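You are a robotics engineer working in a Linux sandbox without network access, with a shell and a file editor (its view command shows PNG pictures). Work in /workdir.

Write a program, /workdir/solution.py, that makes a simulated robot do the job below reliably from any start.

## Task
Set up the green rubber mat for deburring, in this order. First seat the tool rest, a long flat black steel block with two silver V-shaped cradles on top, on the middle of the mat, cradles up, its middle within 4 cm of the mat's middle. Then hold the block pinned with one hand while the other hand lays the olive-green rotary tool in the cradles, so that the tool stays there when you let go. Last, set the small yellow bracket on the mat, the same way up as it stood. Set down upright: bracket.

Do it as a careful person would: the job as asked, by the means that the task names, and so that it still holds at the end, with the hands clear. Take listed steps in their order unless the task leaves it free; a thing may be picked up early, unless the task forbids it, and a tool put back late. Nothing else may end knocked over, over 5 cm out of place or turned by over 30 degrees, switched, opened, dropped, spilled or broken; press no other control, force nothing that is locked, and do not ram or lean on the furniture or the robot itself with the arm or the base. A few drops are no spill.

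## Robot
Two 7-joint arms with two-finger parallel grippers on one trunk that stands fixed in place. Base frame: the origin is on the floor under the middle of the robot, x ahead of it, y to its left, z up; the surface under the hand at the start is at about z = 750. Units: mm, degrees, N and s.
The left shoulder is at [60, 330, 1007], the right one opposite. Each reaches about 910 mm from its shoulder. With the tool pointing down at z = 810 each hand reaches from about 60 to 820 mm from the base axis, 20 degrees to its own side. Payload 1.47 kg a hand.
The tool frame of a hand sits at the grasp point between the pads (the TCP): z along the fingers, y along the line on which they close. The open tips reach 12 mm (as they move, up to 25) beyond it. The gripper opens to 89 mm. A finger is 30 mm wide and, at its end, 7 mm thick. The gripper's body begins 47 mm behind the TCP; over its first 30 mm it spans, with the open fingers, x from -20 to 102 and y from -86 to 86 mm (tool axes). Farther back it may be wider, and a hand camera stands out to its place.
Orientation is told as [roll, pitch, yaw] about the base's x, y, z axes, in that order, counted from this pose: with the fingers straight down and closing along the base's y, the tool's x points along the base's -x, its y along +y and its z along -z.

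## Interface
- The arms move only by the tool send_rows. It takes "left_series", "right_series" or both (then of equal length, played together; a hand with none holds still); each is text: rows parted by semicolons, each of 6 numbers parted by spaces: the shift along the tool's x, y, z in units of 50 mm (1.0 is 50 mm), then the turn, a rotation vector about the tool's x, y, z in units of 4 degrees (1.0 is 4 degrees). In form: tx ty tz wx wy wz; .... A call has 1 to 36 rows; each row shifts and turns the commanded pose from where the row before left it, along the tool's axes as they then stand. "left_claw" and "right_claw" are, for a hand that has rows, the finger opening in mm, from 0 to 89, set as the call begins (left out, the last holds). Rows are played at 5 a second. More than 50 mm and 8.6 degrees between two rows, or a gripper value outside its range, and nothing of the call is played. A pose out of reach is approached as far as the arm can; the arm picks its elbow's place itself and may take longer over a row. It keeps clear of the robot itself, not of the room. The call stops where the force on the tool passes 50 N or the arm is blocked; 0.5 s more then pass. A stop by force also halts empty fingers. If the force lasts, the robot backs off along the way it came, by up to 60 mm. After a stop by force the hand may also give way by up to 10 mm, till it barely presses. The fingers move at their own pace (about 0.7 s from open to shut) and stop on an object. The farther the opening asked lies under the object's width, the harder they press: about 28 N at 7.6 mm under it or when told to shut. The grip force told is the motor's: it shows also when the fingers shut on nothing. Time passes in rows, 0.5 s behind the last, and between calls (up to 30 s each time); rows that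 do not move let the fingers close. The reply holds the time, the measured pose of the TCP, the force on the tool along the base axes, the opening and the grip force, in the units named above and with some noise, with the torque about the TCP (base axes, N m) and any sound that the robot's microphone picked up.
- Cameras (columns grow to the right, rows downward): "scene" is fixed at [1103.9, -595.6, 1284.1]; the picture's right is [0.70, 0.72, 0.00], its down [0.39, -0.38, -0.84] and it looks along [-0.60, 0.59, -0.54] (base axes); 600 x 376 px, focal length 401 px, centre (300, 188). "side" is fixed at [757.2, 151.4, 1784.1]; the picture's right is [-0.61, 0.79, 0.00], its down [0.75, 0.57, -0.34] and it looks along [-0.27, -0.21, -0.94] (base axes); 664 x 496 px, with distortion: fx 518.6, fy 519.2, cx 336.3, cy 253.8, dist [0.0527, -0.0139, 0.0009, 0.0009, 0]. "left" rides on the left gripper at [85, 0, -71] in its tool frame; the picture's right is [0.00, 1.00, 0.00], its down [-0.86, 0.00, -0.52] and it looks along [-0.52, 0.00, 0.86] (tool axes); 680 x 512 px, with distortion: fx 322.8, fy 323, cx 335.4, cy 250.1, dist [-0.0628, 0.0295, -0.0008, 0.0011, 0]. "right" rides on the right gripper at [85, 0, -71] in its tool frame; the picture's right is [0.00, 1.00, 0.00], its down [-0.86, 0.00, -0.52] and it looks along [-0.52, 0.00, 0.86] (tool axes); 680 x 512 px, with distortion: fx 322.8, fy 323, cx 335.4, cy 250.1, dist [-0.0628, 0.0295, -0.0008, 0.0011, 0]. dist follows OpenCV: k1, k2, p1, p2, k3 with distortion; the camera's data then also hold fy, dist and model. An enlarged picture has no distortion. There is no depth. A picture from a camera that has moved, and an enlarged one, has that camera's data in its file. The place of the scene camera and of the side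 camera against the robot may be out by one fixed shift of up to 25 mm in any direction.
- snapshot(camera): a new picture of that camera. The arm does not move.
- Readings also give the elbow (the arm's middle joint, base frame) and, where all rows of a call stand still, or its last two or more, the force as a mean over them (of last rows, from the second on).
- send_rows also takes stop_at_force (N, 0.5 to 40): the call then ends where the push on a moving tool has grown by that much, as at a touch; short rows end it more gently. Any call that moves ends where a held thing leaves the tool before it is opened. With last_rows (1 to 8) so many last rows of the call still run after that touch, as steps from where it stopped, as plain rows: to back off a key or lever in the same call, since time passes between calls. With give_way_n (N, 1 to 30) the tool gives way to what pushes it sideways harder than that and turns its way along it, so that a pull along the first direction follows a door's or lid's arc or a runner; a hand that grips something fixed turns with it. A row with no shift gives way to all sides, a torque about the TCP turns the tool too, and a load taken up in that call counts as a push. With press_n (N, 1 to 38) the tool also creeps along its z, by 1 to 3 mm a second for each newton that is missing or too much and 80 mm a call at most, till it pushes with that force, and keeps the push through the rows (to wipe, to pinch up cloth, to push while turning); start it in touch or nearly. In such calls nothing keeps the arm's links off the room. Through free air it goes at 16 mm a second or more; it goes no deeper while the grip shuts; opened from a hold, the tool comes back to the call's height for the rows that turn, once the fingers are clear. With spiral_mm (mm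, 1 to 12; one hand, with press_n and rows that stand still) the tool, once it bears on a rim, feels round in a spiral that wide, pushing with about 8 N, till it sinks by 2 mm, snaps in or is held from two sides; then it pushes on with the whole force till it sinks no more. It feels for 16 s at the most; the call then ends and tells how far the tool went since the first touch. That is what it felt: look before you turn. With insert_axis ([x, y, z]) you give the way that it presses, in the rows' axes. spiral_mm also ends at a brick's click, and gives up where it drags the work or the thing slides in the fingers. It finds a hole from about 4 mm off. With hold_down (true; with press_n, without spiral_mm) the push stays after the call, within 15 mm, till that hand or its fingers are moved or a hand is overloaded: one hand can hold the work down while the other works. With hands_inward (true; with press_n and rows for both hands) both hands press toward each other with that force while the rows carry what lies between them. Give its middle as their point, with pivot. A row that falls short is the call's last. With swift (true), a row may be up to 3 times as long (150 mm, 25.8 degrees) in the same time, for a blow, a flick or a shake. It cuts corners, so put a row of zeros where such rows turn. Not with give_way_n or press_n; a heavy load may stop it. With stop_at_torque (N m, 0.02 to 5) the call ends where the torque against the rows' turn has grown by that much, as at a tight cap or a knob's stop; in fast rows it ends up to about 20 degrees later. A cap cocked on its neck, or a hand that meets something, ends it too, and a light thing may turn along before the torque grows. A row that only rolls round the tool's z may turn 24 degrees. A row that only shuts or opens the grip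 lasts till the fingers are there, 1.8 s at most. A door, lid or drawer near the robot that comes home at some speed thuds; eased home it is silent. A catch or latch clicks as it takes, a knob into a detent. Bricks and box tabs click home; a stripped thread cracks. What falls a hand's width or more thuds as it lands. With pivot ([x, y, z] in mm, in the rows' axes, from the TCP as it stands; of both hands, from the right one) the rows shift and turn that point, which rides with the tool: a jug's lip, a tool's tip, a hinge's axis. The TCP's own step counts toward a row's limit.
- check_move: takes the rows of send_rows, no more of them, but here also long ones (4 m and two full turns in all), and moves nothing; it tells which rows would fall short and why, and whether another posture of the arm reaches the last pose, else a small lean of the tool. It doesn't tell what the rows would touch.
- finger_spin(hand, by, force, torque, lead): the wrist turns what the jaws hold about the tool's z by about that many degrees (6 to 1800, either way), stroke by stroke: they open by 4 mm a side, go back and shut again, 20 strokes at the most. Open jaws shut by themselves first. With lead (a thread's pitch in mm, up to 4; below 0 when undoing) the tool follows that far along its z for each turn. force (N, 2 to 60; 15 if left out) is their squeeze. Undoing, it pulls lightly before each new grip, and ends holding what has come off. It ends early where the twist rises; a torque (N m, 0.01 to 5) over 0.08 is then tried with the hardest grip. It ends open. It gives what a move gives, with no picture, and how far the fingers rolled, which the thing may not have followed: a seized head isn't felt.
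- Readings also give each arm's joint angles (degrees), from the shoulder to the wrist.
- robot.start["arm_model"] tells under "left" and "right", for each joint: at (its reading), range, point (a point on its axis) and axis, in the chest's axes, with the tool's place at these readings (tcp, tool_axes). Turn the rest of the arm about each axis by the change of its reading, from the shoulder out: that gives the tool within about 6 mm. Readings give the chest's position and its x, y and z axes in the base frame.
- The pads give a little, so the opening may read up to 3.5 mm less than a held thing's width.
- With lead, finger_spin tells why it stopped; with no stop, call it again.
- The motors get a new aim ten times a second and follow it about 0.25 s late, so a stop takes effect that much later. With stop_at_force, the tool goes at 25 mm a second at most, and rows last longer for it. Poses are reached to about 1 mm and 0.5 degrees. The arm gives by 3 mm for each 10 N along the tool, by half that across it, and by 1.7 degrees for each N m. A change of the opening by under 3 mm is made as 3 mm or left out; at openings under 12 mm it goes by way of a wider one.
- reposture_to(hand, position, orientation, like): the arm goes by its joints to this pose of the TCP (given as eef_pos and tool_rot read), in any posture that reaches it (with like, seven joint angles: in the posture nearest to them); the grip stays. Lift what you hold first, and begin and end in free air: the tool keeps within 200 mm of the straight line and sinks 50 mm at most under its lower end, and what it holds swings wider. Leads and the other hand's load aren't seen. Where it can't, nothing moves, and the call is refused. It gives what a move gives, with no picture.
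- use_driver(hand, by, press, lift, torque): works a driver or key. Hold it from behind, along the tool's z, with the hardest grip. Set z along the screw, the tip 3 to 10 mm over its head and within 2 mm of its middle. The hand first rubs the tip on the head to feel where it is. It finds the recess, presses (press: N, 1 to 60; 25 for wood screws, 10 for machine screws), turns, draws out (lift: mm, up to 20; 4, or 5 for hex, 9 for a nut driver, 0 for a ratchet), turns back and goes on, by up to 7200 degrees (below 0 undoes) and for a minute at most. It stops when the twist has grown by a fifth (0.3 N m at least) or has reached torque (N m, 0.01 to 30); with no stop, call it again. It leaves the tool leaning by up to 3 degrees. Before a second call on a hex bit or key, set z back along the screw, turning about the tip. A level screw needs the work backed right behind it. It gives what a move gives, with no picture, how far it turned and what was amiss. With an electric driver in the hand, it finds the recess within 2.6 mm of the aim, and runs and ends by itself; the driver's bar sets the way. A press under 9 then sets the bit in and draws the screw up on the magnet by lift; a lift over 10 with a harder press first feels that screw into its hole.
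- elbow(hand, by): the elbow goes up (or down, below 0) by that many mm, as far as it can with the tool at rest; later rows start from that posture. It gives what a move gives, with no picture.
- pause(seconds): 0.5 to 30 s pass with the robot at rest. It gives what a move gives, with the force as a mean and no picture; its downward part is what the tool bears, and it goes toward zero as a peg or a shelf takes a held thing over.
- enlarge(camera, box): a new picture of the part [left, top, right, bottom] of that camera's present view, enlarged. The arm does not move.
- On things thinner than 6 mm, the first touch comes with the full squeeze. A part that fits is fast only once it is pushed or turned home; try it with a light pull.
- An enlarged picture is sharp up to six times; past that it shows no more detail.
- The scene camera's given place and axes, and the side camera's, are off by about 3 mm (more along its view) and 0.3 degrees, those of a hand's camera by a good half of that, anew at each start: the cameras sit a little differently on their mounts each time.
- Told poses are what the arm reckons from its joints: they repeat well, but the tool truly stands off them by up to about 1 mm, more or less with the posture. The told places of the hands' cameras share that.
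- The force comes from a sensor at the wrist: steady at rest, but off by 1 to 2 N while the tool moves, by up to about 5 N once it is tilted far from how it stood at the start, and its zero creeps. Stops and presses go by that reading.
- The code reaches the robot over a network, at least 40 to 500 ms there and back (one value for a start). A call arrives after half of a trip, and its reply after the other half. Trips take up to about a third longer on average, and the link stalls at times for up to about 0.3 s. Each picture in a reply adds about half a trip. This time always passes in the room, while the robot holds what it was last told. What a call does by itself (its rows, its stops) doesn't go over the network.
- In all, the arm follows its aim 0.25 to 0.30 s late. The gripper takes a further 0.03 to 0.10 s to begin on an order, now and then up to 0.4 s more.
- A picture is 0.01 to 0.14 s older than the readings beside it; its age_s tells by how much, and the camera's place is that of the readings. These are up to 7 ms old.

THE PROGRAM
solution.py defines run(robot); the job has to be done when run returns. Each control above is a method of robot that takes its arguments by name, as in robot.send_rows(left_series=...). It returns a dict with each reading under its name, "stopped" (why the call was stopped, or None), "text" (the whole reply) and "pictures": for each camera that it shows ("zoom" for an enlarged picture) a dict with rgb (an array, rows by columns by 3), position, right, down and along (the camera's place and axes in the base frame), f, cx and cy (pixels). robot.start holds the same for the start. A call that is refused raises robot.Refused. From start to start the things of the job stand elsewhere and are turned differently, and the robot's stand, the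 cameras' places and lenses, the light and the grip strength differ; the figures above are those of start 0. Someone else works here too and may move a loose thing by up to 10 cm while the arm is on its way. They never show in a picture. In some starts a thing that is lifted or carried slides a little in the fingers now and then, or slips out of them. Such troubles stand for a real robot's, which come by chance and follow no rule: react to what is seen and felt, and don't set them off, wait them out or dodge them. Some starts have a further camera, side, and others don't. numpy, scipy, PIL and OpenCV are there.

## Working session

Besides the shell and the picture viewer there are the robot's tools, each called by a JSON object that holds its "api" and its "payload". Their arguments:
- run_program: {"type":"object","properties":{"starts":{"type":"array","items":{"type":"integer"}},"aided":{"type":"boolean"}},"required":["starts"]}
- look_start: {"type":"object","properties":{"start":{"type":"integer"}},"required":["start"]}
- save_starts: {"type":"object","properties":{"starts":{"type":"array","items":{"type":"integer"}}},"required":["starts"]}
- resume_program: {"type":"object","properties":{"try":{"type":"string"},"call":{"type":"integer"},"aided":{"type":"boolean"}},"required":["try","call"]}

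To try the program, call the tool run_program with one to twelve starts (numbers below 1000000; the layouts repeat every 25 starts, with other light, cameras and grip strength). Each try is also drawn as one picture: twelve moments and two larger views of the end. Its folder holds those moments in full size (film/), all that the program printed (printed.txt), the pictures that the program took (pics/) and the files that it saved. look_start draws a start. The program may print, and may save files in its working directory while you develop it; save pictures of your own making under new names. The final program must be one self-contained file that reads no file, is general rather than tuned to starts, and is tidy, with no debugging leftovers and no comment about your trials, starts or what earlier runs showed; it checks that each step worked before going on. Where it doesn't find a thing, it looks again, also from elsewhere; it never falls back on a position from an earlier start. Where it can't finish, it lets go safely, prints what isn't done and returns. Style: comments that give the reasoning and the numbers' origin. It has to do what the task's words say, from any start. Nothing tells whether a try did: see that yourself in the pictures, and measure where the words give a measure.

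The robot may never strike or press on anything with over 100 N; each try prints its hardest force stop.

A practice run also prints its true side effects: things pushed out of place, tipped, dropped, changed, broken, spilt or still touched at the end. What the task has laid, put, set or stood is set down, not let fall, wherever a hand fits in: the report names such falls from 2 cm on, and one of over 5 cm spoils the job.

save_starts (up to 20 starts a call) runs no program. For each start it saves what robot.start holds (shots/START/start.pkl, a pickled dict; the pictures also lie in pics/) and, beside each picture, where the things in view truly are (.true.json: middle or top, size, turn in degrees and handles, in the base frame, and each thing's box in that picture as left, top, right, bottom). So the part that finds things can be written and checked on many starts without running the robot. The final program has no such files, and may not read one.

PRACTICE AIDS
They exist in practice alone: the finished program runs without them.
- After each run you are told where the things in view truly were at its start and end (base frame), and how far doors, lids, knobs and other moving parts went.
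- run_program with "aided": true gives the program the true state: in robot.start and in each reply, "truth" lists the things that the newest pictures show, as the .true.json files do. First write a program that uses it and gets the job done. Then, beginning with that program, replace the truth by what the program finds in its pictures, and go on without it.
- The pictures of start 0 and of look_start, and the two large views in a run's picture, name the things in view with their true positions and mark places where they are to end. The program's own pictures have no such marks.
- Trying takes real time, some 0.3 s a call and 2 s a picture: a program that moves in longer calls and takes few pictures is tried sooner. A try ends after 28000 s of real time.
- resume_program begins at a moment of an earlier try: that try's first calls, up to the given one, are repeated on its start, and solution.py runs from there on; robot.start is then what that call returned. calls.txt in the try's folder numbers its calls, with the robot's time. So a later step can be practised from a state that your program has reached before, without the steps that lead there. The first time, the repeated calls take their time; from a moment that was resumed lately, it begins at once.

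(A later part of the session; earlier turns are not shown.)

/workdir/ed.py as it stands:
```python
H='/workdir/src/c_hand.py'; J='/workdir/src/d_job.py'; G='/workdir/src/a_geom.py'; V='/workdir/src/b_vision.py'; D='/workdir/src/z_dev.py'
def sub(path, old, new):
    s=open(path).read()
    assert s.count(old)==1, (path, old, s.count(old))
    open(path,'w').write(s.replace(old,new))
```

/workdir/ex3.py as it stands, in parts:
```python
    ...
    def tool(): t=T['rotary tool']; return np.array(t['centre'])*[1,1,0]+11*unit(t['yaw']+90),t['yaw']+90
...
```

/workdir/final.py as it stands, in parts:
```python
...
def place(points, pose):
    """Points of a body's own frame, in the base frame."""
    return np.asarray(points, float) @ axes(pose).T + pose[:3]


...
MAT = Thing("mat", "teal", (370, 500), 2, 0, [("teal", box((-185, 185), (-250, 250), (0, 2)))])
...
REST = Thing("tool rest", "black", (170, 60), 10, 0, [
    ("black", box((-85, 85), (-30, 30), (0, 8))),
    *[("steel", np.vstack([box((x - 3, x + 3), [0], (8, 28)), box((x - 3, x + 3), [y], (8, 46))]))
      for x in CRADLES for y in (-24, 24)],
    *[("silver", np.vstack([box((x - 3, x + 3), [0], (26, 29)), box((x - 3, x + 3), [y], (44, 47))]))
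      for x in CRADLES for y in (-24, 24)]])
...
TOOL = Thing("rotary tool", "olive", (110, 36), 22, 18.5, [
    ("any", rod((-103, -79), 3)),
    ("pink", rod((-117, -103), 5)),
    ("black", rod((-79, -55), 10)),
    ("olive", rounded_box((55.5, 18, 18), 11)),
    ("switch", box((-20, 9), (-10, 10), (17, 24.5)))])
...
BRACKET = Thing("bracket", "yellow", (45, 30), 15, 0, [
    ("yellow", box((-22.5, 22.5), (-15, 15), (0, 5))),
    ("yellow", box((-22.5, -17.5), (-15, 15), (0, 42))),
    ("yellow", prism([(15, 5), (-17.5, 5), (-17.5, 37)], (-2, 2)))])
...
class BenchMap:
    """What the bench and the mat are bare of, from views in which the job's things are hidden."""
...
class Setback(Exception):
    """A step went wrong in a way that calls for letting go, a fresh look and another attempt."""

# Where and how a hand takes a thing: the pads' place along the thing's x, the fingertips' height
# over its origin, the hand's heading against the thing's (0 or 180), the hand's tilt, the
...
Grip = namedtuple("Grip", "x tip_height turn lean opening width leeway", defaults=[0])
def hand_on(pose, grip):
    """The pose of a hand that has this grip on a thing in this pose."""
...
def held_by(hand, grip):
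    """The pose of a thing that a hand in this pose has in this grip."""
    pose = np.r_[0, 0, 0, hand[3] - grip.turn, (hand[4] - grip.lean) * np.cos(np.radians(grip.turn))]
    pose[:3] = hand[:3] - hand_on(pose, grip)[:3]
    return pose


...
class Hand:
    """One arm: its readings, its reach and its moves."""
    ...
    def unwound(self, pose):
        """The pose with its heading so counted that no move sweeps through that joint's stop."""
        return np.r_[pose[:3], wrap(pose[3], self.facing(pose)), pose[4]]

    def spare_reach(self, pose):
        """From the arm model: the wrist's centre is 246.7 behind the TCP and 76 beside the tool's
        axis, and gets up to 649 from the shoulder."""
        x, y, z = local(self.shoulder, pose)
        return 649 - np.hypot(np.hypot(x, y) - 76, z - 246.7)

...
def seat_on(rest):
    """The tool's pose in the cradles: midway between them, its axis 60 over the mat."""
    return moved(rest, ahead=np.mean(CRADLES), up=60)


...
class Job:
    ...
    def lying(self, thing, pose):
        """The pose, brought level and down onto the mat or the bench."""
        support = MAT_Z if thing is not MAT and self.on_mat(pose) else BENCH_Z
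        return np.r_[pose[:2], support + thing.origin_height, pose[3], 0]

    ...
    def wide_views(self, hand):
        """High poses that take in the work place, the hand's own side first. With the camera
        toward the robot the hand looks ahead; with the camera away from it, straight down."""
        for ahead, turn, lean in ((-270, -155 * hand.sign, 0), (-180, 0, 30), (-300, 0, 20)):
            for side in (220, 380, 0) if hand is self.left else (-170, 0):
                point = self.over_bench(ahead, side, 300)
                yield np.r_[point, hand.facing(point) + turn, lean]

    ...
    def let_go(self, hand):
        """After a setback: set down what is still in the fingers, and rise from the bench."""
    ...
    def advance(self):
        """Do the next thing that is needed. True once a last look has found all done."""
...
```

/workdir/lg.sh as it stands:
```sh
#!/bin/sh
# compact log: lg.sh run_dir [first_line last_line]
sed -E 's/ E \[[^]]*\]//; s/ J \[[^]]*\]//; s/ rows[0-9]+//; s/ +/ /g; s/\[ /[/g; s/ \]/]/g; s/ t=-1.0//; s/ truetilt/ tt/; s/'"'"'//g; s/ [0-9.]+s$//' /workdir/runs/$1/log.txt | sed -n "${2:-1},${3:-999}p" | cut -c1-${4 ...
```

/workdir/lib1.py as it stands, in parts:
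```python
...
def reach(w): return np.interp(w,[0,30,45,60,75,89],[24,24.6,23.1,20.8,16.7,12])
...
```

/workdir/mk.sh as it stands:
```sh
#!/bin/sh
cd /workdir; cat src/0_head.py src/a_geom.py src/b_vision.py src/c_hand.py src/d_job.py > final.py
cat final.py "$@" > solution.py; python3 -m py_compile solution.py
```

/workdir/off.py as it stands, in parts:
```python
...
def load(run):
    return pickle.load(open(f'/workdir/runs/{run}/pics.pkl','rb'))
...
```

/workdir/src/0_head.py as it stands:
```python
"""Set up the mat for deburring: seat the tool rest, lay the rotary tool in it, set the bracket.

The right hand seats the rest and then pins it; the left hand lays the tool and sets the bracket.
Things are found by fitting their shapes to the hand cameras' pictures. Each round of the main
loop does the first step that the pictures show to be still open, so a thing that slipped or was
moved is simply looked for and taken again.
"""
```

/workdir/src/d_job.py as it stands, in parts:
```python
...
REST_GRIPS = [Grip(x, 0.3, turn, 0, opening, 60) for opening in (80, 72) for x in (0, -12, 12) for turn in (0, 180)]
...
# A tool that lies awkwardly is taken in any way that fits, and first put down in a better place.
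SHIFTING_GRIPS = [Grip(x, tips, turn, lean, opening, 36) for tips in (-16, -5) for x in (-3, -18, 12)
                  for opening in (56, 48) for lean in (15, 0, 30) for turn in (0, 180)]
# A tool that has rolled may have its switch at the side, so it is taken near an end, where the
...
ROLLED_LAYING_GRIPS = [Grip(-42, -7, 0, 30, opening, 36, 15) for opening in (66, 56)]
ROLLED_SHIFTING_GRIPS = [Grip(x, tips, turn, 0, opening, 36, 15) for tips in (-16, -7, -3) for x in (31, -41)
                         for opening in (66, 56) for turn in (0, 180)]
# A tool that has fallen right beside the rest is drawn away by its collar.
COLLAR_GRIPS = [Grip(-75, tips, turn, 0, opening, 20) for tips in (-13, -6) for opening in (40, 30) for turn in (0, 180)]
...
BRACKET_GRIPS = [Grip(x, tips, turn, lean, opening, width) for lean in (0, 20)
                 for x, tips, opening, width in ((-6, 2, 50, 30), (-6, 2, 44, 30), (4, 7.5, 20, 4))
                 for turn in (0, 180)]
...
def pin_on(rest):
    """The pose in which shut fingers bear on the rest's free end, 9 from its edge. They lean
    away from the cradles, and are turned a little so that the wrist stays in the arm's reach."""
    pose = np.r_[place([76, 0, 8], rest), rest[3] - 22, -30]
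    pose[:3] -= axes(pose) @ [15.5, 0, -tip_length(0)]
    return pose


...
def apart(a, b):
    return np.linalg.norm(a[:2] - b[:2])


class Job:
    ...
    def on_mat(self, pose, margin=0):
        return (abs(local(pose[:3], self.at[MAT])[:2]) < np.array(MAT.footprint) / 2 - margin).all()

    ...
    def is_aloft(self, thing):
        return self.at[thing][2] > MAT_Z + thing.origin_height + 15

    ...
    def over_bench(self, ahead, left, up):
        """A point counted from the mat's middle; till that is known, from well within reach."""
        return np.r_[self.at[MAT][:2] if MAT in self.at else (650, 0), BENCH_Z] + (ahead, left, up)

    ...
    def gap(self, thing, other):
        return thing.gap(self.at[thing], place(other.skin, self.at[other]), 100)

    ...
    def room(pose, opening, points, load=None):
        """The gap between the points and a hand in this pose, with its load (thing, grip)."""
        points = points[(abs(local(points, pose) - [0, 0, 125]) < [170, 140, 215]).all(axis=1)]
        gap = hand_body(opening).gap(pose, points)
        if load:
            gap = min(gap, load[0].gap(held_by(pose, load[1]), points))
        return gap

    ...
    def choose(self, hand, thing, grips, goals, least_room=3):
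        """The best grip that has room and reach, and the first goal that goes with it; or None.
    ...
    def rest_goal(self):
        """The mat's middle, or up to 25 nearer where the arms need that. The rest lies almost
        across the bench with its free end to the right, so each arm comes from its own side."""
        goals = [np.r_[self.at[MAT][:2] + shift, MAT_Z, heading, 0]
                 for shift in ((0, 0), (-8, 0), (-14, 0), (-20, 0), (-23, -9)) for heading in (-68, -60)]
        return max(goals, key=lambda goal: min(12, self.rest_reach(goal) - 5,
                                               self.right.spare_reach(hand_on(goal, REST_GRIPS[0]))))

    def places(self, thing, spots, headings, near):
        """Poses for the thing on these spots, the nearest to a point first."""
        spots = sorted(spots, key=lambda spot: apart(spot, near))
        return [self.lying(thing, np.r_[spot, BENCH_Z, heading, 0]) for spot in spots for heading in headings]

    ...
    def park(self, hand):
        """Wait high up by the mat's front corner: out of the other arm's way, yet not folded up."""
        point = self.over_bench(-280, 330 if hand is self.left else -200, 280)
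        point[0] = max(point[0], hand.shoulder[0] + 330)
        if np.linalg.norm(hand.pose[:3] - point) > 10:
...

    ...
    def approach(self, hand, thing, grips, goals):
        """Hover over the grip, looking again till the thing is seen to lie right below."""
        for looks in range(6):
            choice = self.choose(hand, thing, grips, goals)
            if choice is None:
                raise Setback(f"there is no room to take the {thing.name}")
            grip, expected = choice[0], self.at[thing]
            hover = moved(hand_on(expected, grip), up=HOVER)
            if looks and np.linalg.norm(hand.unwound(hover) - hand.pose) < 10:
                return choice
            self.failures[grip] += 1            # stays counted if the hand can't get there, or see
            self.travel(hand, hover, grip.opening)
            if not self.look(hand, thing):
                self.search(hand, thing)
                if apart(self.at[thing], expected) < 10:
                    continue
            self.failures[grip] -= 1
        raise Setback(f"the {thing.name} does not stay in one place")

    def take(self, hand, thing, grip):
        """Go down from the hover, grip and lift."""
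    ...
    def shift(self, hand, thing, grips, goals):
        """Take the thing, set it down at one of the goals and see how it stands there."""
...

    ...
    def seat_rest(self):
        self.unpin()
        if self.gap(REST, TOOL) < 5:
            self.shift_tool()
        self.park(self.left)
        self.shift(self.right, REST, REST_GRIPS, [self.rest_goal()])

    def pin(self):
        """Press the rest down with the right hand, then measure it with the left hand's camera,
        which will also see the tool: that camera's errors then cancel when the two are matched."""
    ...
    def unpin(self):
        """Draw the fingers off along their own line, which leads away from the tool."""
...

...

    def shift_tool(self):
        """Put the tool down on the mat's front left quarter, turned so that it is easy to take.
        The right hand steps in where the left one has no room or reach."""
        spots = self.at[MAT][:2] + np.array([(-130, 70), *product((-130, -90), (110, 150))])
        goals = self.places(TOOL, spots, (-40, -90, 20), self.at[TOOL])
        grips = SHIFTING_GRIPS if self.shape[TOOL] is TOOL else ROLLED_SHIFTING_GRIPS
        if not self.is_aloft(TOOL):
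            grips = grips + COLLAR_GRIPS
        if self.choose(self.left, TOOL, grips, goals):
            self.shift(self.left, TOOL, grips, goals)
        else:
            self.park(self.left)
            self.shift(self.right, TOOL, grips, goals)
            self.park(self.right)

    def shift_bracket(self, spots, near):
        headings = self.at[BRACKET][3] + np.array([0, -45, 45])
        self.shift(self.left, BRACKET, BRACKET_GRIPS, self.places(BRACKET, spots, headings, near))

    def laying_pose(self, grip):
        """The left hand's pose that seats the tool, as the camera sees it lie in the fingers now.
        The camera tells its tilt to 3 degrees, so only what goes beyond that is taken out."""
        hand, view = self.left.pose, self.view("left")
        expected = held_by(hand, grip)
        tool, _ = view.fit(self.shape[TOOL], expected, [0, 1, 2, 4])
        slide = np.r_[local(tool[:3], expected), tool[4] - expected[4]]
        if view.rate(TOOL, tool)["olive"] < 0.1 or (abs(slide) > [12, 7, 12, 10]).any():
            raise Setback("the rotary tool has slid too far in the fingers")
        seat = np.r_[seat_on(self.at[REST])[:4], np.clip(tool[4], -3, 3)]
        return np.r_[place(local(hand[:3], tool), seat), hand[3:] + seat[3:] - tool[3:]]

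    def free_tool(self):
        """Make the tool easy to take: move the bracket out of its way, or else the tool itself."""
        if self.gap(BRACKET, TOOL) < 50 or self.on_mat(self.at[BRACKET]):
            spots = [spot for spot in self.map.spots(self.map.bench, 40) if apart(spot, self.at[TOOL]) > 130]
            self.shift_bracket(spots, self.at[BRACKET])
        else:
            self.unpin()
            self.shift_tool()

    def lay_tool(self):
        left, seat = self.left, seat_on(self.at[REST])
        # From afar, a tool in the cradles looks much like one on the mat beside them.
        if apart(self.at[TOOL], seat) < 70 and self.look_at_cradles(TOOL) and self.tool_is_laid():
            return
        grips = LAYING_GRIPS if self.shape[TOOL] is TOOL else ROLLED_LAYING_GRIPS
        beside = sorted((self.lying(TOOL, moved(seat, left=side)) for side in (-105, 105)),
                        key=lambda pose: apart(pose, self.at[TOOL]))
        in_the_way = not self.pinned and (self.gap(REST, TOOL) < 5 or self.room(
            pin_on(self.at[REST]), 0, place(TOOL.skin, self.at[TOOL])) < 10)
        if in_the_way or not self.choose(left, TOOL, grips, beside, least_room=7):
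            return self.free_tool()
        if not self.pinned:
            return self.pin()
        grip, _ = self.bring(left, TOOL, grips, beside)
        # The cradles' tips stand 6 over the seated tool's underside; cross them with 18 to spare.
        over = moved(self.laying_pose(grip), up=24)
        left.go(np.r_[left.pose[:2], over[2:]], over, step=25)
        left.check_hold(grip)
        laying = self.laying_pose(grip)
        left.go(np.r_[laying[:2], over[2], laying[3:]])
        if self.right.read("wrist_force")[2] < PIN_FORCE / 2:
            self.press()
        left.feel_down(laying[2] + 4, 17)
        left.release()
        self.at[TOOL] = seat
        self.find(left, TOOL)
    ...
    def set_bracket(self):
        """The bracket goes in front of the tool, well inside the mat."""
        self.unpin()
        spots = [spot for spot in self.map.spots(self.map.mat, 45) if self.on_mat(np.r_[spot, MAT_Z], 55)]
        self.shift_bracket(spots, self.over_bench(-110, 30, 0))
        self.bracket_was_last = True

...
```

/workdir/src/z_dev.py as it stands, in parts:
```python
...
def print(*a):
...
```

```bash
cd /workdir && sh lg.sh 021_start50 1 999 165 | sed -E 's/\{in sight.*//' | head -190
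```

```text
SURVEY
 SEE mat [694.9 -32.3 750. -0. 0.] err [-0.1 -4.3 0. -0.] tt 0.0 
 #1 R t=1.4 [425.1 -202.2 1050.] [0.1 -0.1 -5.7] F [-0.2 0.1 -0.5] w 89.0 0.1 
 #2 pic0 right
 SEE tool rest [442. -176.9 750. 95.3 0.] err [-0.6 3.1 0. 0.3] tt 0.0 
 SEE mat [692.1 -29. 750. -0.2 0.] err [-2.9 -1. 0. -0.2] tt 0.0 
 #3 L t=3.9 [422.9 191.3 1050.] [0.1 0.1 4.2] F [0.3 -0.1 0.4] w 89.0 0.1 
 #4 pic1 left
 SEE rotary tool [468.9 86.6 768.5 0.4 0.] err [-0.1 -3.4 -0.5 0.4] tt 1.0 
 SEE bracket [664.8 274.7 750. 5.5 0.] err [-3. -4.9 0. -3.5] tt 0.0 
 SEE mat [694.8 -33.7 750. -0.1 0.] err [-0.2 -5.7 0. -0.1] tt 0.0 
SEAT_REST
 #5 R t=8.8 [414.2 -234.3 1029.7] [0. -0.1 -75.] F [0. 0. 0.] w 89.0 0.0 
 #6 L t=12.0 [414. 296.1 1030.1] [0. 0.1 84.9] F [0.1 -0.1 0.] w 89.0 0.0 
 #7 R t=14.2 [441.5 -176.9 830.2] [-0.2 0.2 -84.5] F [0.2 -0.3 -0.1] w 80.0 0.1 
 #8 pic2 right
 SEE tool rest [444.8 -172.5 750. 95.2 0.] err [3.6 -0.1 0. 0.2] tt 0.0 
 TAKE tool rest (0, 0.3, 0, 0, 80, 60, 0)
 #9 R t=17.2 [445.8 -171.9 828.9] [-0.2 -0.3 -85.] F [0.2 0. 0.3] w 80.0 0.1 
 #10 R t=21.1 [446.7 -171.1 766.2] [0.3 -0.3 -85.] F [0.6 -0.2 1.1] w 80.0 0.3 TOUCH
 #11 R t=22.4 [445.3 -171.5 771.9] [-0.2 -0.3 -85.] F [-0.2 0.3 0.2] w 80.0 0.1 
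 #12 R t=24.3 [445.5 -172.4 771.8] [-0.1 -0.2 -85.] F [-1.5 0. 0.] w 60.2 23.0 
 #13 R t=26.1 [445.7 -172.1 787.7] [0. -0.2 -85.] F [0.2 -0.1 -0.1] w 42.2 2.6 stopped in row 2 (right hand): the held thing left the tool; the commanded pose is now
PRINT Setback: stopped in row 2 (right hand): the held thing left the tool; the commanded pose is now the measured one
 #15 R t=28.9 [445.7 -172.4 792.8] [0.1 -0.1 -85.] F [-0.4 -0.2 0.2] w 0.0 18.8 stopped in row 1 (right hand): the held thing left the tool; the commanded pose is no
PRINT Setback: stopped in row 1 (right hand): the held thing left the tool; the commanded pose is now the measured one
 #16 R t=30.5 [446. -173. 850.9] [0.1 -0.1 -85.] F [0. 0.2 0.2] w 0.0 18.6 
 #17 pic3 right
 SEE tool rest [446.3 -172.8 750. 94.8 0.] err [3.2 -0.5 0. -0.2] tt 0.0 
SEAT_REST
 #18 R t=34.0 [415.1 -233.2 1029.8] [0.1 -0.1 -85.1] F [-0.2 0. 0.] w 0.0 18.5 
 #19 R t=36.1 [445. -172.9 828.8] [-0.3 0. -85.] F [0. 0. -0.3] w 79.7 0.1 
 #20 pic4 right
 SEE tool rest [446. -172.8 750. 94.5 0.] err [3.1 -0.3 0. -0.5] tt 0.0 
 TAKE tool rest (0, 0.3, 0, 0, 80, 60, 0)
 #21 R t=39.2 [446. -171.8 829.] [-0.1 0.1 -85.5] F [0.2 0.3 0.] w 79.7 0.0 
 #22 R t=43.1 [445.9 -172.3 765.9] [0.2 0. -85.5] F [0.3 -0.9 1.4] w 80.0 1.0 TOUCH
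 #23 R t=44.2 [445.9 -171.9 771.1] [0.2 0. -85.5] F [0.2 -0.2 -0.1] w 79.7 0.1 
 #24 R t=46.2 [446.4 -171.9 772.3] [-0.1 0.2 -85.3] F [-0.6 -0.2 2.9] w 60.2 23.1 
 #25 R t=47.6 [446. -171.9 788.2] [-0.1 0.2 -85.3] F [0.1 -0.1 -5.4] w 60.2 22.8 
 #26 R t=53.1 [695.9 -36. 788.] [0.1 0.3 111.8] F [0.1 -0.2 -5.5] w 60.2 22.6 
 #27 R t=54.3 [694.8 -33.5 789.9] [-0.2 -0.2 111.9] F [-0.1 -0.2 -5.4] w 60.2 23.1 
 #28 R t=56.2 [694.9 -33.2 774.6] [-0.1 -0.2 111.9] F [0.5 0.2 -4.6] w 60.2 23.1 TOUCH
 #29 R t=58.0 [694.9 -33.3 774.6] [-0.1 -0.2 111.8] F [0.1 -0.3 0.2] w 63.7 0.1 
 #30 R t=59.3 [694.8 -33.3 774.5] [-0.1 -0.2 111.8] F [0.2 -0.1 0.2] w 87.7 0.1 
 #31 R t=60.9 [694.6 -34. 832.7] [-0.1 -0.2 111.8] F [0. 0. 0.1] w 87.7 0.0 
 #32 pic5 right
 SEE tool rest [696.7 -30.4 752. -68.2 0.] err [2.7 2.9 0. -0.2] tt 0.0 
LAY_TOOL
 CHOOSE None
 #33 R t=65.3 [415. -231.8 1030.2] [0. 0.2 111.8] F [-0.1 -0.2 0.6] w 87.7 0.1 
SHIFT_TOOL
 #34 L t=68.9 [462.7 86.6 837.4] [0.2 15.2 -179.5] F [0. 0. 0.3] w 56.0 0.1 
 #35 pic6 left
 SEE rotary tool [470.9 91.7 768.5 0.1 0.] err [1.9 1.7 -0.5 0.1] tt 1.0 
 TAKE rotary tool (-3, -16, 0, 15, 56, 36, 0)
 #36 L t=71.3 [463.9 91.7 838.3] [-0.2 14.7 179.9] F [0. -0.1 0.6] w 56.0 0.0 
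 #37 L t=74.7 [463.4 91.8 778.8] [-0.2 14.7 179.9] F [0.1 -0.3 0.2] w 56.0 0.0 
 #38 L t=76.8 [463.2 91.5 779.2] [-0.1 14.8 179.9] F [0.4 -0.6 0.1] w 35.8 23.2 
 #39 L t=78.2 [463.8 91.7 795.1] [-0.1 14.7 179.9] F [0.1 -0.2 -2.6] w 35.8 23.0 
 #40 L t=80.5 [559.9 81.2 798.1] [0.2 15.3 140.2] F [0. -0.7 -2.1] w 35.8 23.2 
 #41 L t=82.0 [559.6 80.6 790.7] [0.2 15.3 140.2] F [0.2 -0.1 -1.8] w 35.8 22.8 TOUCH
 #42 L t=83.3 [559.8 80.6 790.3] [0.2 15.3 140.2] F [0.2 -0.1 -2.] w 35.8 22.4 TOUCH
 #43 L t=85.0 [560. 80.6 790.4] [0.2 15.3 140.2] F [0. 0. 0.3] w 39.7 0.1 
 #44 L t=86.5 [560. 80.6 790.4] [0.2 15.3 140.2] F [0.2 0.1 0.3] w 63.7 0.1 
 #45 L t=88.1 [559.4 81. 848.1] [-0.3 15.1 140.1] F [0.2 -0.3 0.4] w 63.7 0.0 
 #46 pic7 left
 SEE rotary tool [567.8 75.7 770.5 -39.7 0.] err [2. 1.4 0.5 0.3] tt 0.0 
LAY_TOOL
PIN
 #47 REPOSTURE right 94.3 [12.4, -21.4, 2.8, 127.7, 0.7, 73.6, 83.0] None
 #48 R t=97.2 [724.2 -135.5 856.8] [0.2 -30. 89.7] F [0.2 -0.3 0.1] w 0.0 17.5 
 #49 R t=98.3 [724.9 -133.5 859.] [-0.1 -30.1 89.8] F [0.2 -0.1 0.2] w 0.0 17.3 
 #50 R t=100.1 [724.5 -99.9 800.4] [0. -30.1 89.8] F [-0.1 0. 0.2] w 0.0 17.5 
 #51 R t=102.1 [724.9 -100.4 789.] [0. -30.1 89.8] F [-0.1 0. 1.1] w 0.0 17.0 TOUCH
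 #52 R t=104.0 [725.6 -100.4 788.5] [-0.2 -30.2 89.9] F [-6.8 -2. 12.6] w 0.0 17.0 
OVERVIEW
 #53 L t=106.5 [505.5 95.8 1009.8] [-0.1 29.8 145.1] F [-0.1 -0.3 0.8] w 88.3 0.0 
 #54 pic8 left
 SEE mat [698.7 -27.7 750. 0.1 0.] err [3.7 0.3 0. 0.1] tt 0.0 
 #55 L t=110.5 [677.3 18.1 894.] [-0.2 30.5 111.5] F [-0.3 -0.6 0.5] w 88.3 0.1 
 #56 pic9 left
 SEE tool rest [695.3 -29.3 752. 291.7 0.] err [2. 1.7 0. -0.3] tt 0.0 
LAY_TOOL
 #57 L t=113.7 [559.1 82.7 842.6] [-0.1 30. 140.4] F [-0.1 -0.3 -0.2] w 59.5 0.0 
 #58 pic10 left
 SEE rotary tool [568.4 76. 770.5 -39.7 0.] err [2.3 2. 0.5 0.3] tt 0.0 
 TAKE rotary tool (-3, -16, 0, 30, 60, 36, 0)
 #59 L t=116.5 [560.9 82.3 840.3] [-0.2 29.8 140.2] F [0. -0.4 0.7] w 59.5 0.1 
 #60 L t=120.5 [560.5 81.3 782.2] [0.2 29.5 140.4] F [0. -0.4 0.5] w 59.5 0.0 
 #61 L t=122.5 [560.1 81.3 782.6] [0.2 29.5 140.4] F [0.2 -0.1 0.5] w 35.8 23.2 
 #62 L t=124.0 [560.3 81.6 799.] [0.1 29.6 140.4] F [0.7 -1.8 0.9] w 35.8 23.1 
 #63 L t=126.1 [589.7 -51.4 799.1] [-0.2 29.8 111.4] F [-2. 0.8 3.2] w 35.8 22.5 
 #64 pic11 left
PRINT Setback: the rotary tool has slid too far in the fingers
 #66 L t=130.1 [590.5 -50.3 799.1] [-0.1 29.9 111.7] F [0.5 0. 0.5] w 35.8 22.9 TOUCH
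 #67 L t=131.6 [590.2 -50.5 799.] [-0.1 29.9 111.6] F [0.2 1.1 0.8] w 35.8 23.3 TOUCH
 #68 L t=132.9 [590.5 -51.2 798.9] [-0.1 30. 111.6] F [-0.3 0. 0.6] w 39.7 0.0 
 #69 L t=134.2 [590.3 -51.2 799.3] [-0.2 30. 111.6] F [-0.2 -0.1 0.7] w 63.7 0.0 
 #70 L t=135.8 [590.3 -51. 856.8] [-0.1 29.9 111.7] F [-0.1 0. 0.7] w 63.7 0.1 
 #71 pic12 left
 SEE rotary tool [596.1 -59.6 770.5 -68.3 0.] err [2.4 2.3 0.5 -0.3] tt 0.0 
LAY_TOOL
 #72 L t=139.0 [592.4 -50. 840.6] [0.2 30.3 111.8] F [0.1 -0.6 0.6] w 59.5 0.0 
 #73 pic13 left
 SEE rotary tool [596.3 -59.4 770.5 292. 0.] err [2.3 2.5 0.5 -0.] tt 0.0 
 TAKE rotary tool (-3, -16, 0, 30, 60, 36, 0)
 #74 L t=142.4 [593.1 -49.5 841.8] [-0.1 29.8 111.7] F [0.5 -0.1 0.4] w 59.5 0.2 
 #75 L t=145.6 [592.8 -49.5 782.6] [-0.1 29.8 111.6] F [0.2 -0.6 0.6] w 59.5 0.0 
 #76 L t=147.7 [592.1 -50.1 783.1] [0.1 29.8 111.7] F [-1.1 -0.9 2.2] w 35.8 22.9 
 #77 L t=149.1 [592.1 -49.3 798.] [0. 29.8 111.7] F [0. -0.2 -1.6] w 35.8 23.1 
 #78 L t=150.3 [591.8 -51.6 799.6] [0. 29.8 111.6] F [0.2 -0.5 -1.8] w 35.8 22.4 
 #79 pic14 left
 LAYING [687. -13.1 824. 291.7 29.8] hand [591.8 -51.6 799.6 -68.4 29.8] true slide [-2.2 0.3 -0. 0.]
 #80 L t=152.8 [621.8 -39.2 848.1] [0.1 29.9 111.8] F [0. -0.2 0.8] w 0.0 18.2 stopped in row 4 (left hand): the held thing left the tool; the commanded pose is now 
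PRINT Setback: stopped in row 4 (left hand): the held thing left the tool; the commanded pose is now the measured one
 #82 pic15 left
 SEE rotary tool [599.5 -62.1 770.5 -68.8 0.] err [2.1 3. 0.5 0.2] tt 0.0 
LAY_TOOL
 #83 L t=158.0 [595.4 -52.5 841.] [0.2 29.9 111.2] F [0.2 -0.2 0.7] w 60.2 0.2 
 #84 pic16 left
 SEE rotary tool [599.4 -62.9 770.5 291.5 0.] err [2.7 2.7 0.5 0.5] tt 0.0 
 TAKE rotary tool (-3, -16, 0, 30, 60, 36, 0)
 #85 L t=161.3 [596. -53.4 841.6] [-0.3 30.1 111.4] F [0. -0.3 0.7] w 60.2 0.0 
 #86 L t=164.7 [595.4 -52.8 783.] [0.2 29.9 111.7] F [0. -0.2 0.5] w 60.2 0.0 
 #87 L t=166.7 [595.7 -53. 782.9] [-0.1 30. 111.3] F [-0.8 2.2 2.4] w 35.8 23.1 
 #88 L t=168.2 [595.1 -53.3 798.2] [0.4 30. 111.6] F [-0.4 -1. -1.9] w 35.8 23.2 
 #89 L t=169.4 [592.1 -51.1 798.8] [-0.3 30.2 111.3] F [0. -0.3 -1.9] w 35.8 23.2 
 #90 pic17 left
 LAYING [687.6 -13.6 822.1 291.7 30.2] hand [592.1 -51.1 798.8 -68.7 30.2] true slide [-3.2 -0.7 0.7 1.]
 #91 L t=172.5 [687.1 -13.2 846.7] [-0.1 30.1 111.9] F [0.2 -0.6 -1.7] w 35.8 22.7 
 #92 pic18 left
 LAYING [686.9 -14. 822.5 291.7 30.1] hand [687.1 -13.2 846.7 -68.1 30.1] true slide [-2.9 0.2 -0.2 0.]
 #93 L t=174.6 [687.2 -14.2 846.] [-0.1 30.1 111.9] F [0.1 -0.6 -1.8] w 35.8 22.5 
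 #94 L t=176.7 [687.5 -14.1 826.2] [-0.2 30.5 111.9] F [1. 0.2 -0.9] w 35.8 22.8 TOUCH
 #95 L t=178.1 [687.5 -14.2 826.9] [0.3 30.4 111.6] F [0.9 -0.1 1.2] w 39.7 0.3 
 #96 L t=179.4 [687.1 -13.9 825.5] [0.3 30.3 111.6] F [0.4 -0.3 0.8] w 63.7 0.0 
 #97 L t=181.0 [686.7 -14.4 884.4] [0.1 30.1 111.9] F [0.1 -0.4 0.7] w 63.7 0.1 
 #98 pic19 left
 SEE rotary tool [694.1 -22. 813.5 291.6 1.1] err [2.8 2.1 1.5 -0.4] tt 2.0 
 #99 R t=184.7 [725.2 -140.1 848.7] [1. -29.9 89.6] F [0. 0. 0.2] w 0.0 17.1 
 #100 R t=186.1 [728.6 -138.8 859.8] [-0.3 -30.4 90.8] F [-0.1 0.1 0.4] w 0.0 17.1 
 #101 R t=188.9 [418.8 -226.4 1029.4] [0.1 -0.1 105.6] F [-0.4 0. 0.] w 0.0 17.2 
 #102 pic20 left
 SEE rotary tool [694.1 -21.9 813. 292. 0.5] err [2.7 2.2 1. -0.] tt 2.0 
SET_BRACKET
 #103 L t=194.2 [659.1 274.1 835.4] [-0.1 0. -174.4] F [0.3 0. 0.] w 49.6 0.1 
 #104 pic21 left
 SEE bracket [668.6 281. 750. 369.8 0.] err [1.8 0.8 0. 0.8] tt 0.0 
 TAKE bracket (-6, 2, 0, 0, 50, 30, 0)
 #105 L t=196.7 [663.2 279.9 834.2] [0.3 0. -170.3] F [0.3 -0.5 -0.1] w 49.6 0.0 
 #106 L t=200.0 [663.2 279.7 775.9] [-0.2 0. -170.4] F [0.5 -0.4 -0.1] w 49.6 0.0 
 #107 L t=201.3 [663.1 279.7 776.2] [-0.2 0. -170.4] F [0.5 -0.5 0.1] w 30.1 22.6 
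 #108 L t=202.7 [663.1 280.2 792.6] [-0.2 0. -170.4] F [0.7 -0.1 0.1] w 30.1 22.7 
 #109 L t=206.3 [575.6 3. 795.3] [0. 0. 140.6] F [0.6 -0.9 0.4] w 4.5 20.5 stopped in row 12 (left hand): the held thing left the tool; the commanded pose is now the
PRINT Setback: stopped in row 12 (left hand): the held thing left the tool; the commanded pose is now the measured one
 #111 L t=209.6 [575.8 2.2 794.3] [0.1 0.1 140.7] F [0.4 -0.2 0.] w 3.8 20.3 TOUCH
 #112 L t=211.0 [575.7 2.4 794.2] [0.1 0.1 140.7] F [0. 0.2 0.6] w 3.8 20.7 TOUCH
 #113 L t=212.8 [575.7 3.5 794.3] [0.1 0.1 140.7] F [0.4 -0.2 0.2] w 8.0 0.0 
 #114 L t=214.2 [575.7 3.5 794.2] [0.1 0.1 140.7] F [0.2 -0.1 0.2] w 32.0 0.0 
 #115 L t=215.7 [575.3 3.1 851.9] [0. 0.1 140.7] F [0.3 0. 0.1] w 32.0 0.1 
 #116 pic22 left
 SEE bracket [570.5 8.8 752. 322.2 0.] err [1.5 2.1 0. 0.2] tt 0.0 
SET_BRACKET
 #117 L t=218.7 [566. 12.6 836.9] [0. 0.1 141.9] F [0.4 -0.1 0.3] w 49.9 0.1 
 #118 pic23 left
 SEE bracket [570.7 8.5 752. 322.1 0.] err [1.9 2.1 0. 0.1] tt 0.0 
 TAKE bracket (-6, 2, 0, 0, 50, 30, 0)
 #119 L t=221.2 [566. 11.3 837.1] [-0.4 -0.2 142.4] F [0.7 0.2 0.4] w 49.9 0.0 
 #120 L t=224.5 [565.8 12.1 777.9] [0.1 0. 142.4] F [0.4 -0.4 0.1] w 49.9 0.1 
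 #121 L t=226.7 [565.6 12. 778.3] [0.4 -0.3 142.4] F [0.4 -0.3 0.1] w 30.1 22.7 
 #122 L t=228.0 [565.9 11.8 794.1] [0.1 0.1 142.4] F [0.2 0. -0.1] w 30.1 11.5 
 #123 L t=229.3 [575.2 4.1 794.6] [-0.4 -0.3 141.9] F [0.2 -0.1 0.5] w 30.1 22.7 
 #124 L t=231.3 [575.6 3.7 778.6] [0. 0. 141.9] F [0.4 -0.6 0.3] w 30.1 22.6 TOUCH
 #125 L t=233.1 [575.2 3.7 778.5] [0.4 -0.4 141.9] F [0.7 -0.2 0.3] w 33.9 0.1 
 #126 L t=234.7 [575.1 3.7 778.5] [0.4 -0.4 141.9] F [0.6 -0.2 0.2] w 57.9 0.1 
 #127 L t=236.2 [575.2 3.5 836.3] [-0.3 -0.3 141.9] F [0.3 0. -0.8] w 57.9 0.0 
 #128 pic24 left
 SEE bracket [580.9 1.6 752. 322.2 0.] err [1.2 1.6 0. 0.2] tt 0.0 
OVERVIEW
 #129 L t=239.4 [507. 102.6 1009.4] [0. 30.2 145.1] F [0.1 -0.1 -0.1] w 89.0 0.0 
 #130 pic25 left
 SEE mat [700.8 -27.5 750. 0.1 0.] err [3.8 -0.5 0. 0.1] tt 0.0 
PRINT Done: the rest is seated, the tool lies in its cradles and the bracket stands on the mat.
```

```bash
cd /workdir && grep -h -o "heard:.*" runs/*/log.txt | sort | uniq -c; grep -c "heard" runs/*/log.txt | grep -v ":0"; sed -n 218,300p runs/020_start12/log.txt | grep heard | cut -c1-40,130-260 | head
```

```text
      1 heard: click
runs/020_start12/log.txt:1
  #149 L t=249.7 rows1 [ 642.4 -128.4  8 80, -15, 31, -28] heard: click
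```

```bash
cd /workdir && python3 - <<'E'
from ed import *
sub(J,'''        self.unpin()
        if self.gap(REST, TOOL) < 5:
            self.shift_tool()
        self.park(self.left)
        self.shift(self.right, REST, REST_GRIPS, [self.rest_goal()])
''','''        self.unpin()
        self.park(self.left)
        goals = [self.rest_goal()]
        if self.gap(REST, TOOL) > 5 and self.choose(self.right, REST, REST_GRIPS, goals):
            self.shift(self.right, REST, REST_GRIPS, goals)
        else:
            self.make_room(REST)
''')
sub(J,'''    def free_tool(self):
        """Make the tool easy to take: move the bracket out of its way, or else the tool itself."""
        if self.gap(BRACKET, TOOL) < 50 or self.on_mat(self.at[BRACKET]):
            spots = [spot for spot in self.map.spots(self.map.bench, 40) if apart(spot, self.at[TOOL]) > 130]
            self.shift_bracket(spots, self.at[BRACKET])
        else:
            self.unpin()
            self.shift_tool()
''','''    def make_room(self, thing):
        """Make the rest or the tool easy to take: move the bracket out of the way, or else the tool."""
        if self.gap(BRACKET, thing) < 50 or self.on_mat(self.at[BRACKET]):
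            spots = [spot for spot in self.map.spots(self.map.bench, 40) if apart(spot, self.at[thing]) > 150]
            self.shift_bracket(spots, self.at[BRACKET])
        else:
            self.unpin()
            self.shift_tool()
''')
sub(J,'return self.free_tool()','return self.make_room(TOOL)')
E
cat plan.py | head -60; cat rep.sh
```

```text
from lib0 import *
from scipy.spatial import cKDTree
def hand(cam,lean):
    # cam: heading of the camera side; lean>0: wrist leans away from the camera side
    return Rz(cam-180)@Ry(lean)@R0
def reach(h,p,R):
    S=np.array([60,330 if h=='L' else -330,1007.]);d=S-(p-246.7*R[:,2]);a=d@R[:,2]
    return np.hypot(np.sqrt(d@d-a*a)-76,a)
def box(x,y,z,s=4):
    g=np.meshgrid(*[np.linspace(a,b,max(2,int((b-a)/s)+1)) for a,b in (x,y,z)]);return np.stack([k.ravel() for k in g],1)
def cyl(r,z):
    a,zz=np.meshgrid(np.radians(np.arange(0,360,8)),np.arange(z[0],z[1],5));return np.stack([r*np.cos(a).ravel(),r*np.sin(a).ravel(),zz.ravel()],1)
def cloud(w):
    P=[box((-25,25),(-52,52),(-80,-45)),box((-33,33),(-52,52),(-155,-80)),box((-56,-30),(-18,18),(-120,-80)),box((70,108),(-18,18),(-98,-66)),box((35,70),(-10,10),(-125,-92)),cyl(42,(-290,-155))]
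    for s in (1,-1):
        f=box((-15,15),(w/2,w/2+13),(-20,24));l=box((-9,9),(w/2,max(52,w/2+50)),(-70,-28));P+=[f*[1,s,1],l*[1,s,1]]
    return np.vstack(P)
print(hand(0,30).round(2))
for al in (15,20,25,30):
  for pl in (20,25,30,35):
    RL=hand(0,al);RP=hand(0,-pl)
    L=cloud(56)@RL.T+[-8,0,58]
    Rr=cloud(0)@RP.T;Rr+=np.array([67,0,8])-RP@np.array([15,0,24])
    T=box((-55,55),(-18,18),(36,95))
    print(al,pl,'hands',cKDTree(L).query(Rr)[0].min().round(),'tool',cKDTree(T).query(Rr)[0].min().round(),'cam h',(box((70,108),(-18,18),(-98,-66))@RP.T+np.array([67,0,8])-RP@np.array([15,0,24]))[:,2].min().round())
for m in [(745,-128),(745,-78),(745,-28),(745,-178),(695,-178),(695,-28),(695,22),(595,-178),(545,-28)]:
  for ax in (-60,-70,-80):
    c=np.array([m[0]-22,m[1],752.]);u=np.array([np.cos(np.radians(ax)),np.sin(np.radians(ax)),0])
    print(m,ax,'place',[int(reach('R',c+[0,0,22],hand(ax,l))) for l in (0,)],'lay',[int(reach('L',c-8*u+[0,0,58],hand(ax,l))) for l in (20,25,30,35)],'pin',[int(reach('R',c+67*u+[0,0,8]-hand(ax,-l)@np.array([15,0,24]),hand(ax,-l))) for l in (25,30)],
     'pin-100',[int(reach('R',c+67*u+[0,0,8]-hand(-100,-l)@np.array([15,0,24]),hand(-100,-l))) for l in (25,30)])
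#!/bin/sh
# brief report of runs: rep.sh 011
for d in /workdir/runs/$1_*; do echo "== $d $(grep -c . $d/log.txt) $(grep -oE 't=[0-9.]+' $d/log.txt | tail -1)"; grep -E "PRINT|Error|None|SHIFT_TOOL|TAKE" $d/log.txt | cut -c1-${2:-150} | sed -e 's/ TAKE //' | tr '\n' ';' ; echo; done
```

```bash
cd /workdir && sh mk.sh src/z_dev.py && cat > sim.py <<'E'
# offline planner stress test with a kinematic stand-in
import sys,pickle,glob,os,time; sys.path.insert(0,'/workdir')
import final; from final import *
from multiprocessing import Pool
np.set_printoptions(suppress=True,precision=0)
names={t.name:t for t in (MAT,REST,TOOL,BRACKET)}
class FH(Hand):
    def __init__(s,job,side):
        Hand.__init__(s,None,side,{}); s.job=job; s.p=s.unwound(np.array([440,150*s.sign,1010,180.,0])); s.w=89
    pose=property(lambda s:s.p.copy()); opening=property(lambda s:s.w)
    def read(s,n):
        if n=='elbow':
            wr=place([0,0,247],s.p); return (wr+s.shoulder)/2+[0,0,np.sqrt(max(330**2-np.sum((wr-s.shoulder)**2)/4,0))]
        return np.array([0,0,12.])
    def is_twisted(s): return False
    def send(s,*a,**k): pass
    def move(s,path,step=0,opening=None,**k):
        if opening is not None: s.w=opening
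        for q in path:
            if s.spare_reach(q)<-6: raise Setback('short '+s.side)
        s.p=s.unwound(path[-1])
    def set_opening(s,w): s.w=s.load[1].width if s.load and w==0 else w
    def pause(s,t): pass
    def feel_down(s,z,slack): s.p[2]=z; return True
    def check_hold(s,g): pass
    def release(s):
        t,g=s.load; s.job.world[t]=held_by(s.p,g); s.job.world[t][4]=0
        if t is TOOL and s.job.world[t][2]>800: s.job.world[t]=seat_on(s.job.world[REST])
        s.job.trace.append(s.side[0]+':'+t.name[:3]); Hand.release(s)
class FJ(Job):
    def __init__(s,world,m):
        class R: start={}
        Job.__init__(s,R); s.left,s.right=FH(s,'left'),FH(s,'right'); s.world=world; s.m=m; s.trace=[]
    def look(s,hand,*w): s.at.update({k:v.copy() for k,v in s.world.items()}); s.unsure.clear(); return True
    def survey(s):
        s.look(None)
        for h in (s.right,s.left): h.p=h.unwound(next(s.wide_views(h)))
        s.map=BenchMap.__new__(BenchMap); vars(s.map).update(s.m)
    def laying_pose(s,grip): return hand_on(seat_on(s.at[REST]),grip)
RUNS=[]
for f in sorted(glob.glob('runs/01[48]*/pics.pkl')+glob.glob('runs/02[1-9]*/pics.pkl')):
    d=pickle.load(open(f,'rb')); RUNS.append((f.split('/')[1],{names[k]:v for k,v in d['pics'][2]['at'].items()},d['map']))
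def case(seed):
    rng=np.random.default_rng(seed); name,w,m=RUNS[seed%len(RUNS)]; w={k:v.copy() for k,v in w.items()}
    t=(REST,TOOL,BRACKET)[rng.integers(3)]; job=FJ(w,m); job.at=dict(w)
    while True:
        a=rng.uniform(0,6.28); p=w[t]+np.r_[rng.uniform(40,100)*np.array([np.cos(a),np.sin(a)]),0,rng.uniform(-25,25),0]; p=job.lying(t,p)
        if p[0]>w[MAT][0]-330 and all(t.gap(p,place(o.skin,w[o]))>6 for o in (REST,TOOL,BRACKET) if o is not t) and t.gap(p,m['clutter'])>5: break
    w[t]=p; job.at={}
    return name,t,job
def one(seed):
    name,t,job=case(seed); w0={k.name:v-np.r_[job.world[MAT][:2],0,0,0]*(k is not MAT) for k,v in job.world.items()}; ok=False
    for n in range(14):
        try:
            for h in (job.left,job.right): job.let_go(h)
            if job.advance(): ok=True; break
        except Setback as e: job.trace.append('!'+str(e))
    return seed,name,t.name,ok,job.trace,w0
if __name__=='__main__':
    cv2.setNumThreads(1); a,b=map(int,sys.argv[1:3]); C=Counter()
    with Pool(2) as P:
        for seed,name,t,ok,tr,w in P.imap_unordered(one,range(a,b)):
            C[' '.join(tr) if ok else 'FAIL']+=1
            if not ok: print(seed,name,t,list(dict.fromkeys(tr)),[v[[0,1,3]] for v in w.values()],flush=True)
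    for k,v in C.most_common(): print(v,k[:170])
E
time OMP_NUM_THREADS=1 python3 sim.py 0 300
```

```text
78 014_start39 bracket ['r:too', '!there is no room to take the bracket'] [array([696., -28.,  -0.]), array([-245., -162.,   81.]), array([-225.,  120.,   -0.]), array([-178.,  169.,  209.])]
135 018_start14 rotary tool ['r:too', '!there is no room to take the bracket'] [array([697., -28.,  -0.]), array([-243., -164.,   81.]), array([-217.,  170.,   20.]), array([-241.,  206.,  193.])]
146 021_start57 bracket ['r:too', '!there is no room to take the bracket'] [array([548., -81.,   0.]), array([-239., -198.,   87.]), array([-227.,  117.,   -0.]), array([-247.,  161.,  173.])]
239 r:too l:rot l:rot l:bra
58 r:too l:bra l:rot l:rot l:bra
3 FAIL
real	1m8.197s
user	2m13.433s
sys	0m0.306s
```

```bash
cd /workdir && for r in 018 021; do for d in runs/${r}_*; do echo $d $(grep -E "SHIFT_TOOL|TAKE" $d/log.txt | sed -E 's/ TAKE //; s/rotary tool/T/; s/tool rest/R/; s/bracket/B/; s/ \(.*//' | tr '\n' ' '); done; done
```

```text
runs/018_start10 R SHIFT_TOOL T T T B
runs/018_start13 R SHIFT_TOOL T T B
runs/018_start14 R R B SHIFT_TOOL T T T B
runs/018_start15 R SHIFT_TOOL T T B
runs/018_start16 R SHIFT_TOOL T T B
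runs/018_start17 R SHIFT_TOOL T T B
runs/018_start18 R SHIFT_TOOL T T B
runs/018_start19 R B SHIFT_TOOL T T B
runs/018_start6 R R R SHIFT_TOOL T T B
runs/021_start50 R R SHIFT_TOOL T T T T B B
runs/021_start51 R SHIFT_TOOL T T B
runs/021_start52 R B SHIFT_TOOL T T B
runs/021_start54 R SHIFT_TOOL T T B
runs/021_start57 R T B
runs/021_start59 R B SHIFT_TOOL T T B
runs/021_start70 R SHIFT_TOOL T T B
runs/021_start71 R R SHIFT_TOOL T T B
```

```bash
cd /workdir && python3 - <<'E'
from ed import *
sub(H,'''# Where and how a hand takes''','''class NoRoom(Setback):
    """None of the grips on a thing has room and reach."""


# Where and how a hand takes''')
sub(J,'raise Setback(f"there is no room to take the {thing.name}")','raise NoRoom(f"there is no room to take the {thing.name}")')
sub(J,'''        goals = [self.rest_goal()]
        if self.gap(REST, TOOL) > 5 and self.choose(self.right, REST, REST_GRIPS, goals):
            self.shift(self.right, REST, REST_GRIPS, goals)
        else:
            self.make_room(REST)
''','''        if self.gap(REST, TOOL) < 5:
            raise NoRoom(REST)
        self.shift(self.right, REST, REST_GRIPS, [self.rest_goal()])
''')
E
grep -n "choose(\|least_room" src/d_job.py
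```

```text
247:    def choose(self, hand, thing, grips, goals, least_room=3):
254:        for clutter, needed in ((True, 10), (True, 7), (False, 7), (False, least_room)):
312:            choice = self.choose(hand, thing, grips, goals)
455:        if self.choose(self.left, TOOL, grips, goals):
497:        if in_the_way or not self.choose(left, TOOL, grips, beside, least_room=7):
```

```bash
cd /workdir && python3 - <<'E'
from ed import *
sub(H,'''class NoRoom(Setback):
    """None of the grips on a thing has room and reach."""


''','')
sub(J,'raise NoRoom(f"there','raise Setback(f"there')
sub(J,'''        if self.gap(REST, TOOL) < 5:
            raise NoRoom(REST)
        self.shift(self.right, REST, REST_GRIPS, [self.rest_goal()])
''','''        goals = [self.rest_goal()]
        if self.gap(REST, TOOL) > 5 and self.choose(self.right, REST, REST_GRIPS, goals):
            self.shift(self.right, REST, REST_GRIPS, goals)
        else:
            self.make_room(REST)
''')
s=open(J).read()
a=s.index('    def shift_tool(self):'); b=s.index('    def laying_pose')
s=s[:a]+'''    def shift_tool(self):
        """Put the tool down on the mat's front left quarter, turned so that it is easy to take.
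        The right hand steps in where the left one has no room or reach."""
        self.unpin()
        spots = self.at[MAT][:2] + np.array([(-130, 70), *product((-130, -90), (110, 150))])
        goals = self.places(TOOL, spots, (-40, -90, 20), self.at[TOOL])
        grips = MIDDLE_GRIPS + END_GRIPS if self.shape[TOOL] is TOOL else END_GRIPS
        if not self.is_aloft(TOOL):
            grips = grips + COLLAR_GRIPS
        if self.choose(self.left, TOOL, grips, goals):
            self.shift(self.left, TOOL, grips, goals)
        else:
            self.park(self.left)
            self.shift(self.right, TOOL, grips, goals)

    def bracket_places(self, spots, near):
        return self.places(BRACKET, spots, self.at[BRACKET][3] + np.array([0, -45, 45]), near)

    def make_room(self, thing):
        """Make the rest or the tool easy to take: move the bracket out of the way, or else the tool."""
        spots = [spot for spot in self.map.spots(self.map.bench, 40) if apart(spot, self.at[thing]) > 150]
        goals = self.bracket_places(spots, self.at[BRACKET])
        in_the_way = self.gap(BRACKET, thing) < 50 or self.on_mat(self.at[BRACKET])
        if in_the_way and self.choose(self.left, BRACKET, BRACKET_GRIPS, goals):
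            self.shift(self.left, BRACKET, BRACKET_GRIPS, goals)
        else:
            self.shift_tool()

'''+s[b:]
a=s.index('    def make_room(self, thing):',s.index('    def laying_pose')); b=s.index('    def lay_tool')
s=s[:a]+s[b:]
open(J,'w').write(s)
sub(J,'''        in_the_way = not self.pinned and (self.gap(REST, TOOL) < 5 or self.room(
            pin_on(self.at[REST]), 0, place(TOOL.skin, self.at[TOOL])) < 10)
        if in_the_way or not self.choose(left, TOOL, grips, beside, least_room=7):
            return self.make_room(TOOL)
        if not self.pinned:
            return self.pin()
''','''        if not self.pinned:
            if self.gap(REST, TOOL) < 5 or self.room(pin_on(self.at[REST]), 0, place(TOOL.skin, self.at[TOOL])) < 10:
                return self.shift_tool()
            return self.pin()
        if not self.choose(left, TOOL, grips, beside, least_room=7):
            return self.make_room(TOOL)
''')
sub(J,'''        self.shift_bracket(spots, self.over_bench(-110, 30, 0))
''','''        self.shift(self.left, BRACKET, BRACKET_GRIPS, self.bracket_places(spots, self.over_bench(-110, 30, 0)))
''')
s=open(J).read()
s=s.replace('ROLLED_SHIFTING_GRIPS = [Grip(x, tips, turn, 0, opening, 36, 15) for tips in (-16, -7, -3) for x in (31, -41)\n                         for opening','END_GRIPS = [Grip(x, tips, turn, 0, opening, 36, 15) for tips in (-16, -7, -3) for x in (31, -41)\n             for opening').replace('SHIFTING_GRIPS = [Grip(x, tips, turn, lean, opening, 36) for tips in (-16, -5) for x in (-3, -18, 12)\n                  for','MIDDLE_GRIPS = [Grip(x, tips, turn, lean, opening, 36) for tips in (-16, -5) for x in (-3, -18, 12)\n                for')
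open(J,'w').write(s)
E
grep -n "SHIFTING" src/*.py; sh mk.sh src/z_dev.py; time OMP_NUM_THREADS=1 python3 sim.py 0 1200
```

```text
1172 r:too l:rot l:bra
24 r:too l:bra l:rot l:bra
4 r:too l:rot l:rot l:bra
real	3m48.606s
user	7m31.426s
sys	0m0.456s
```

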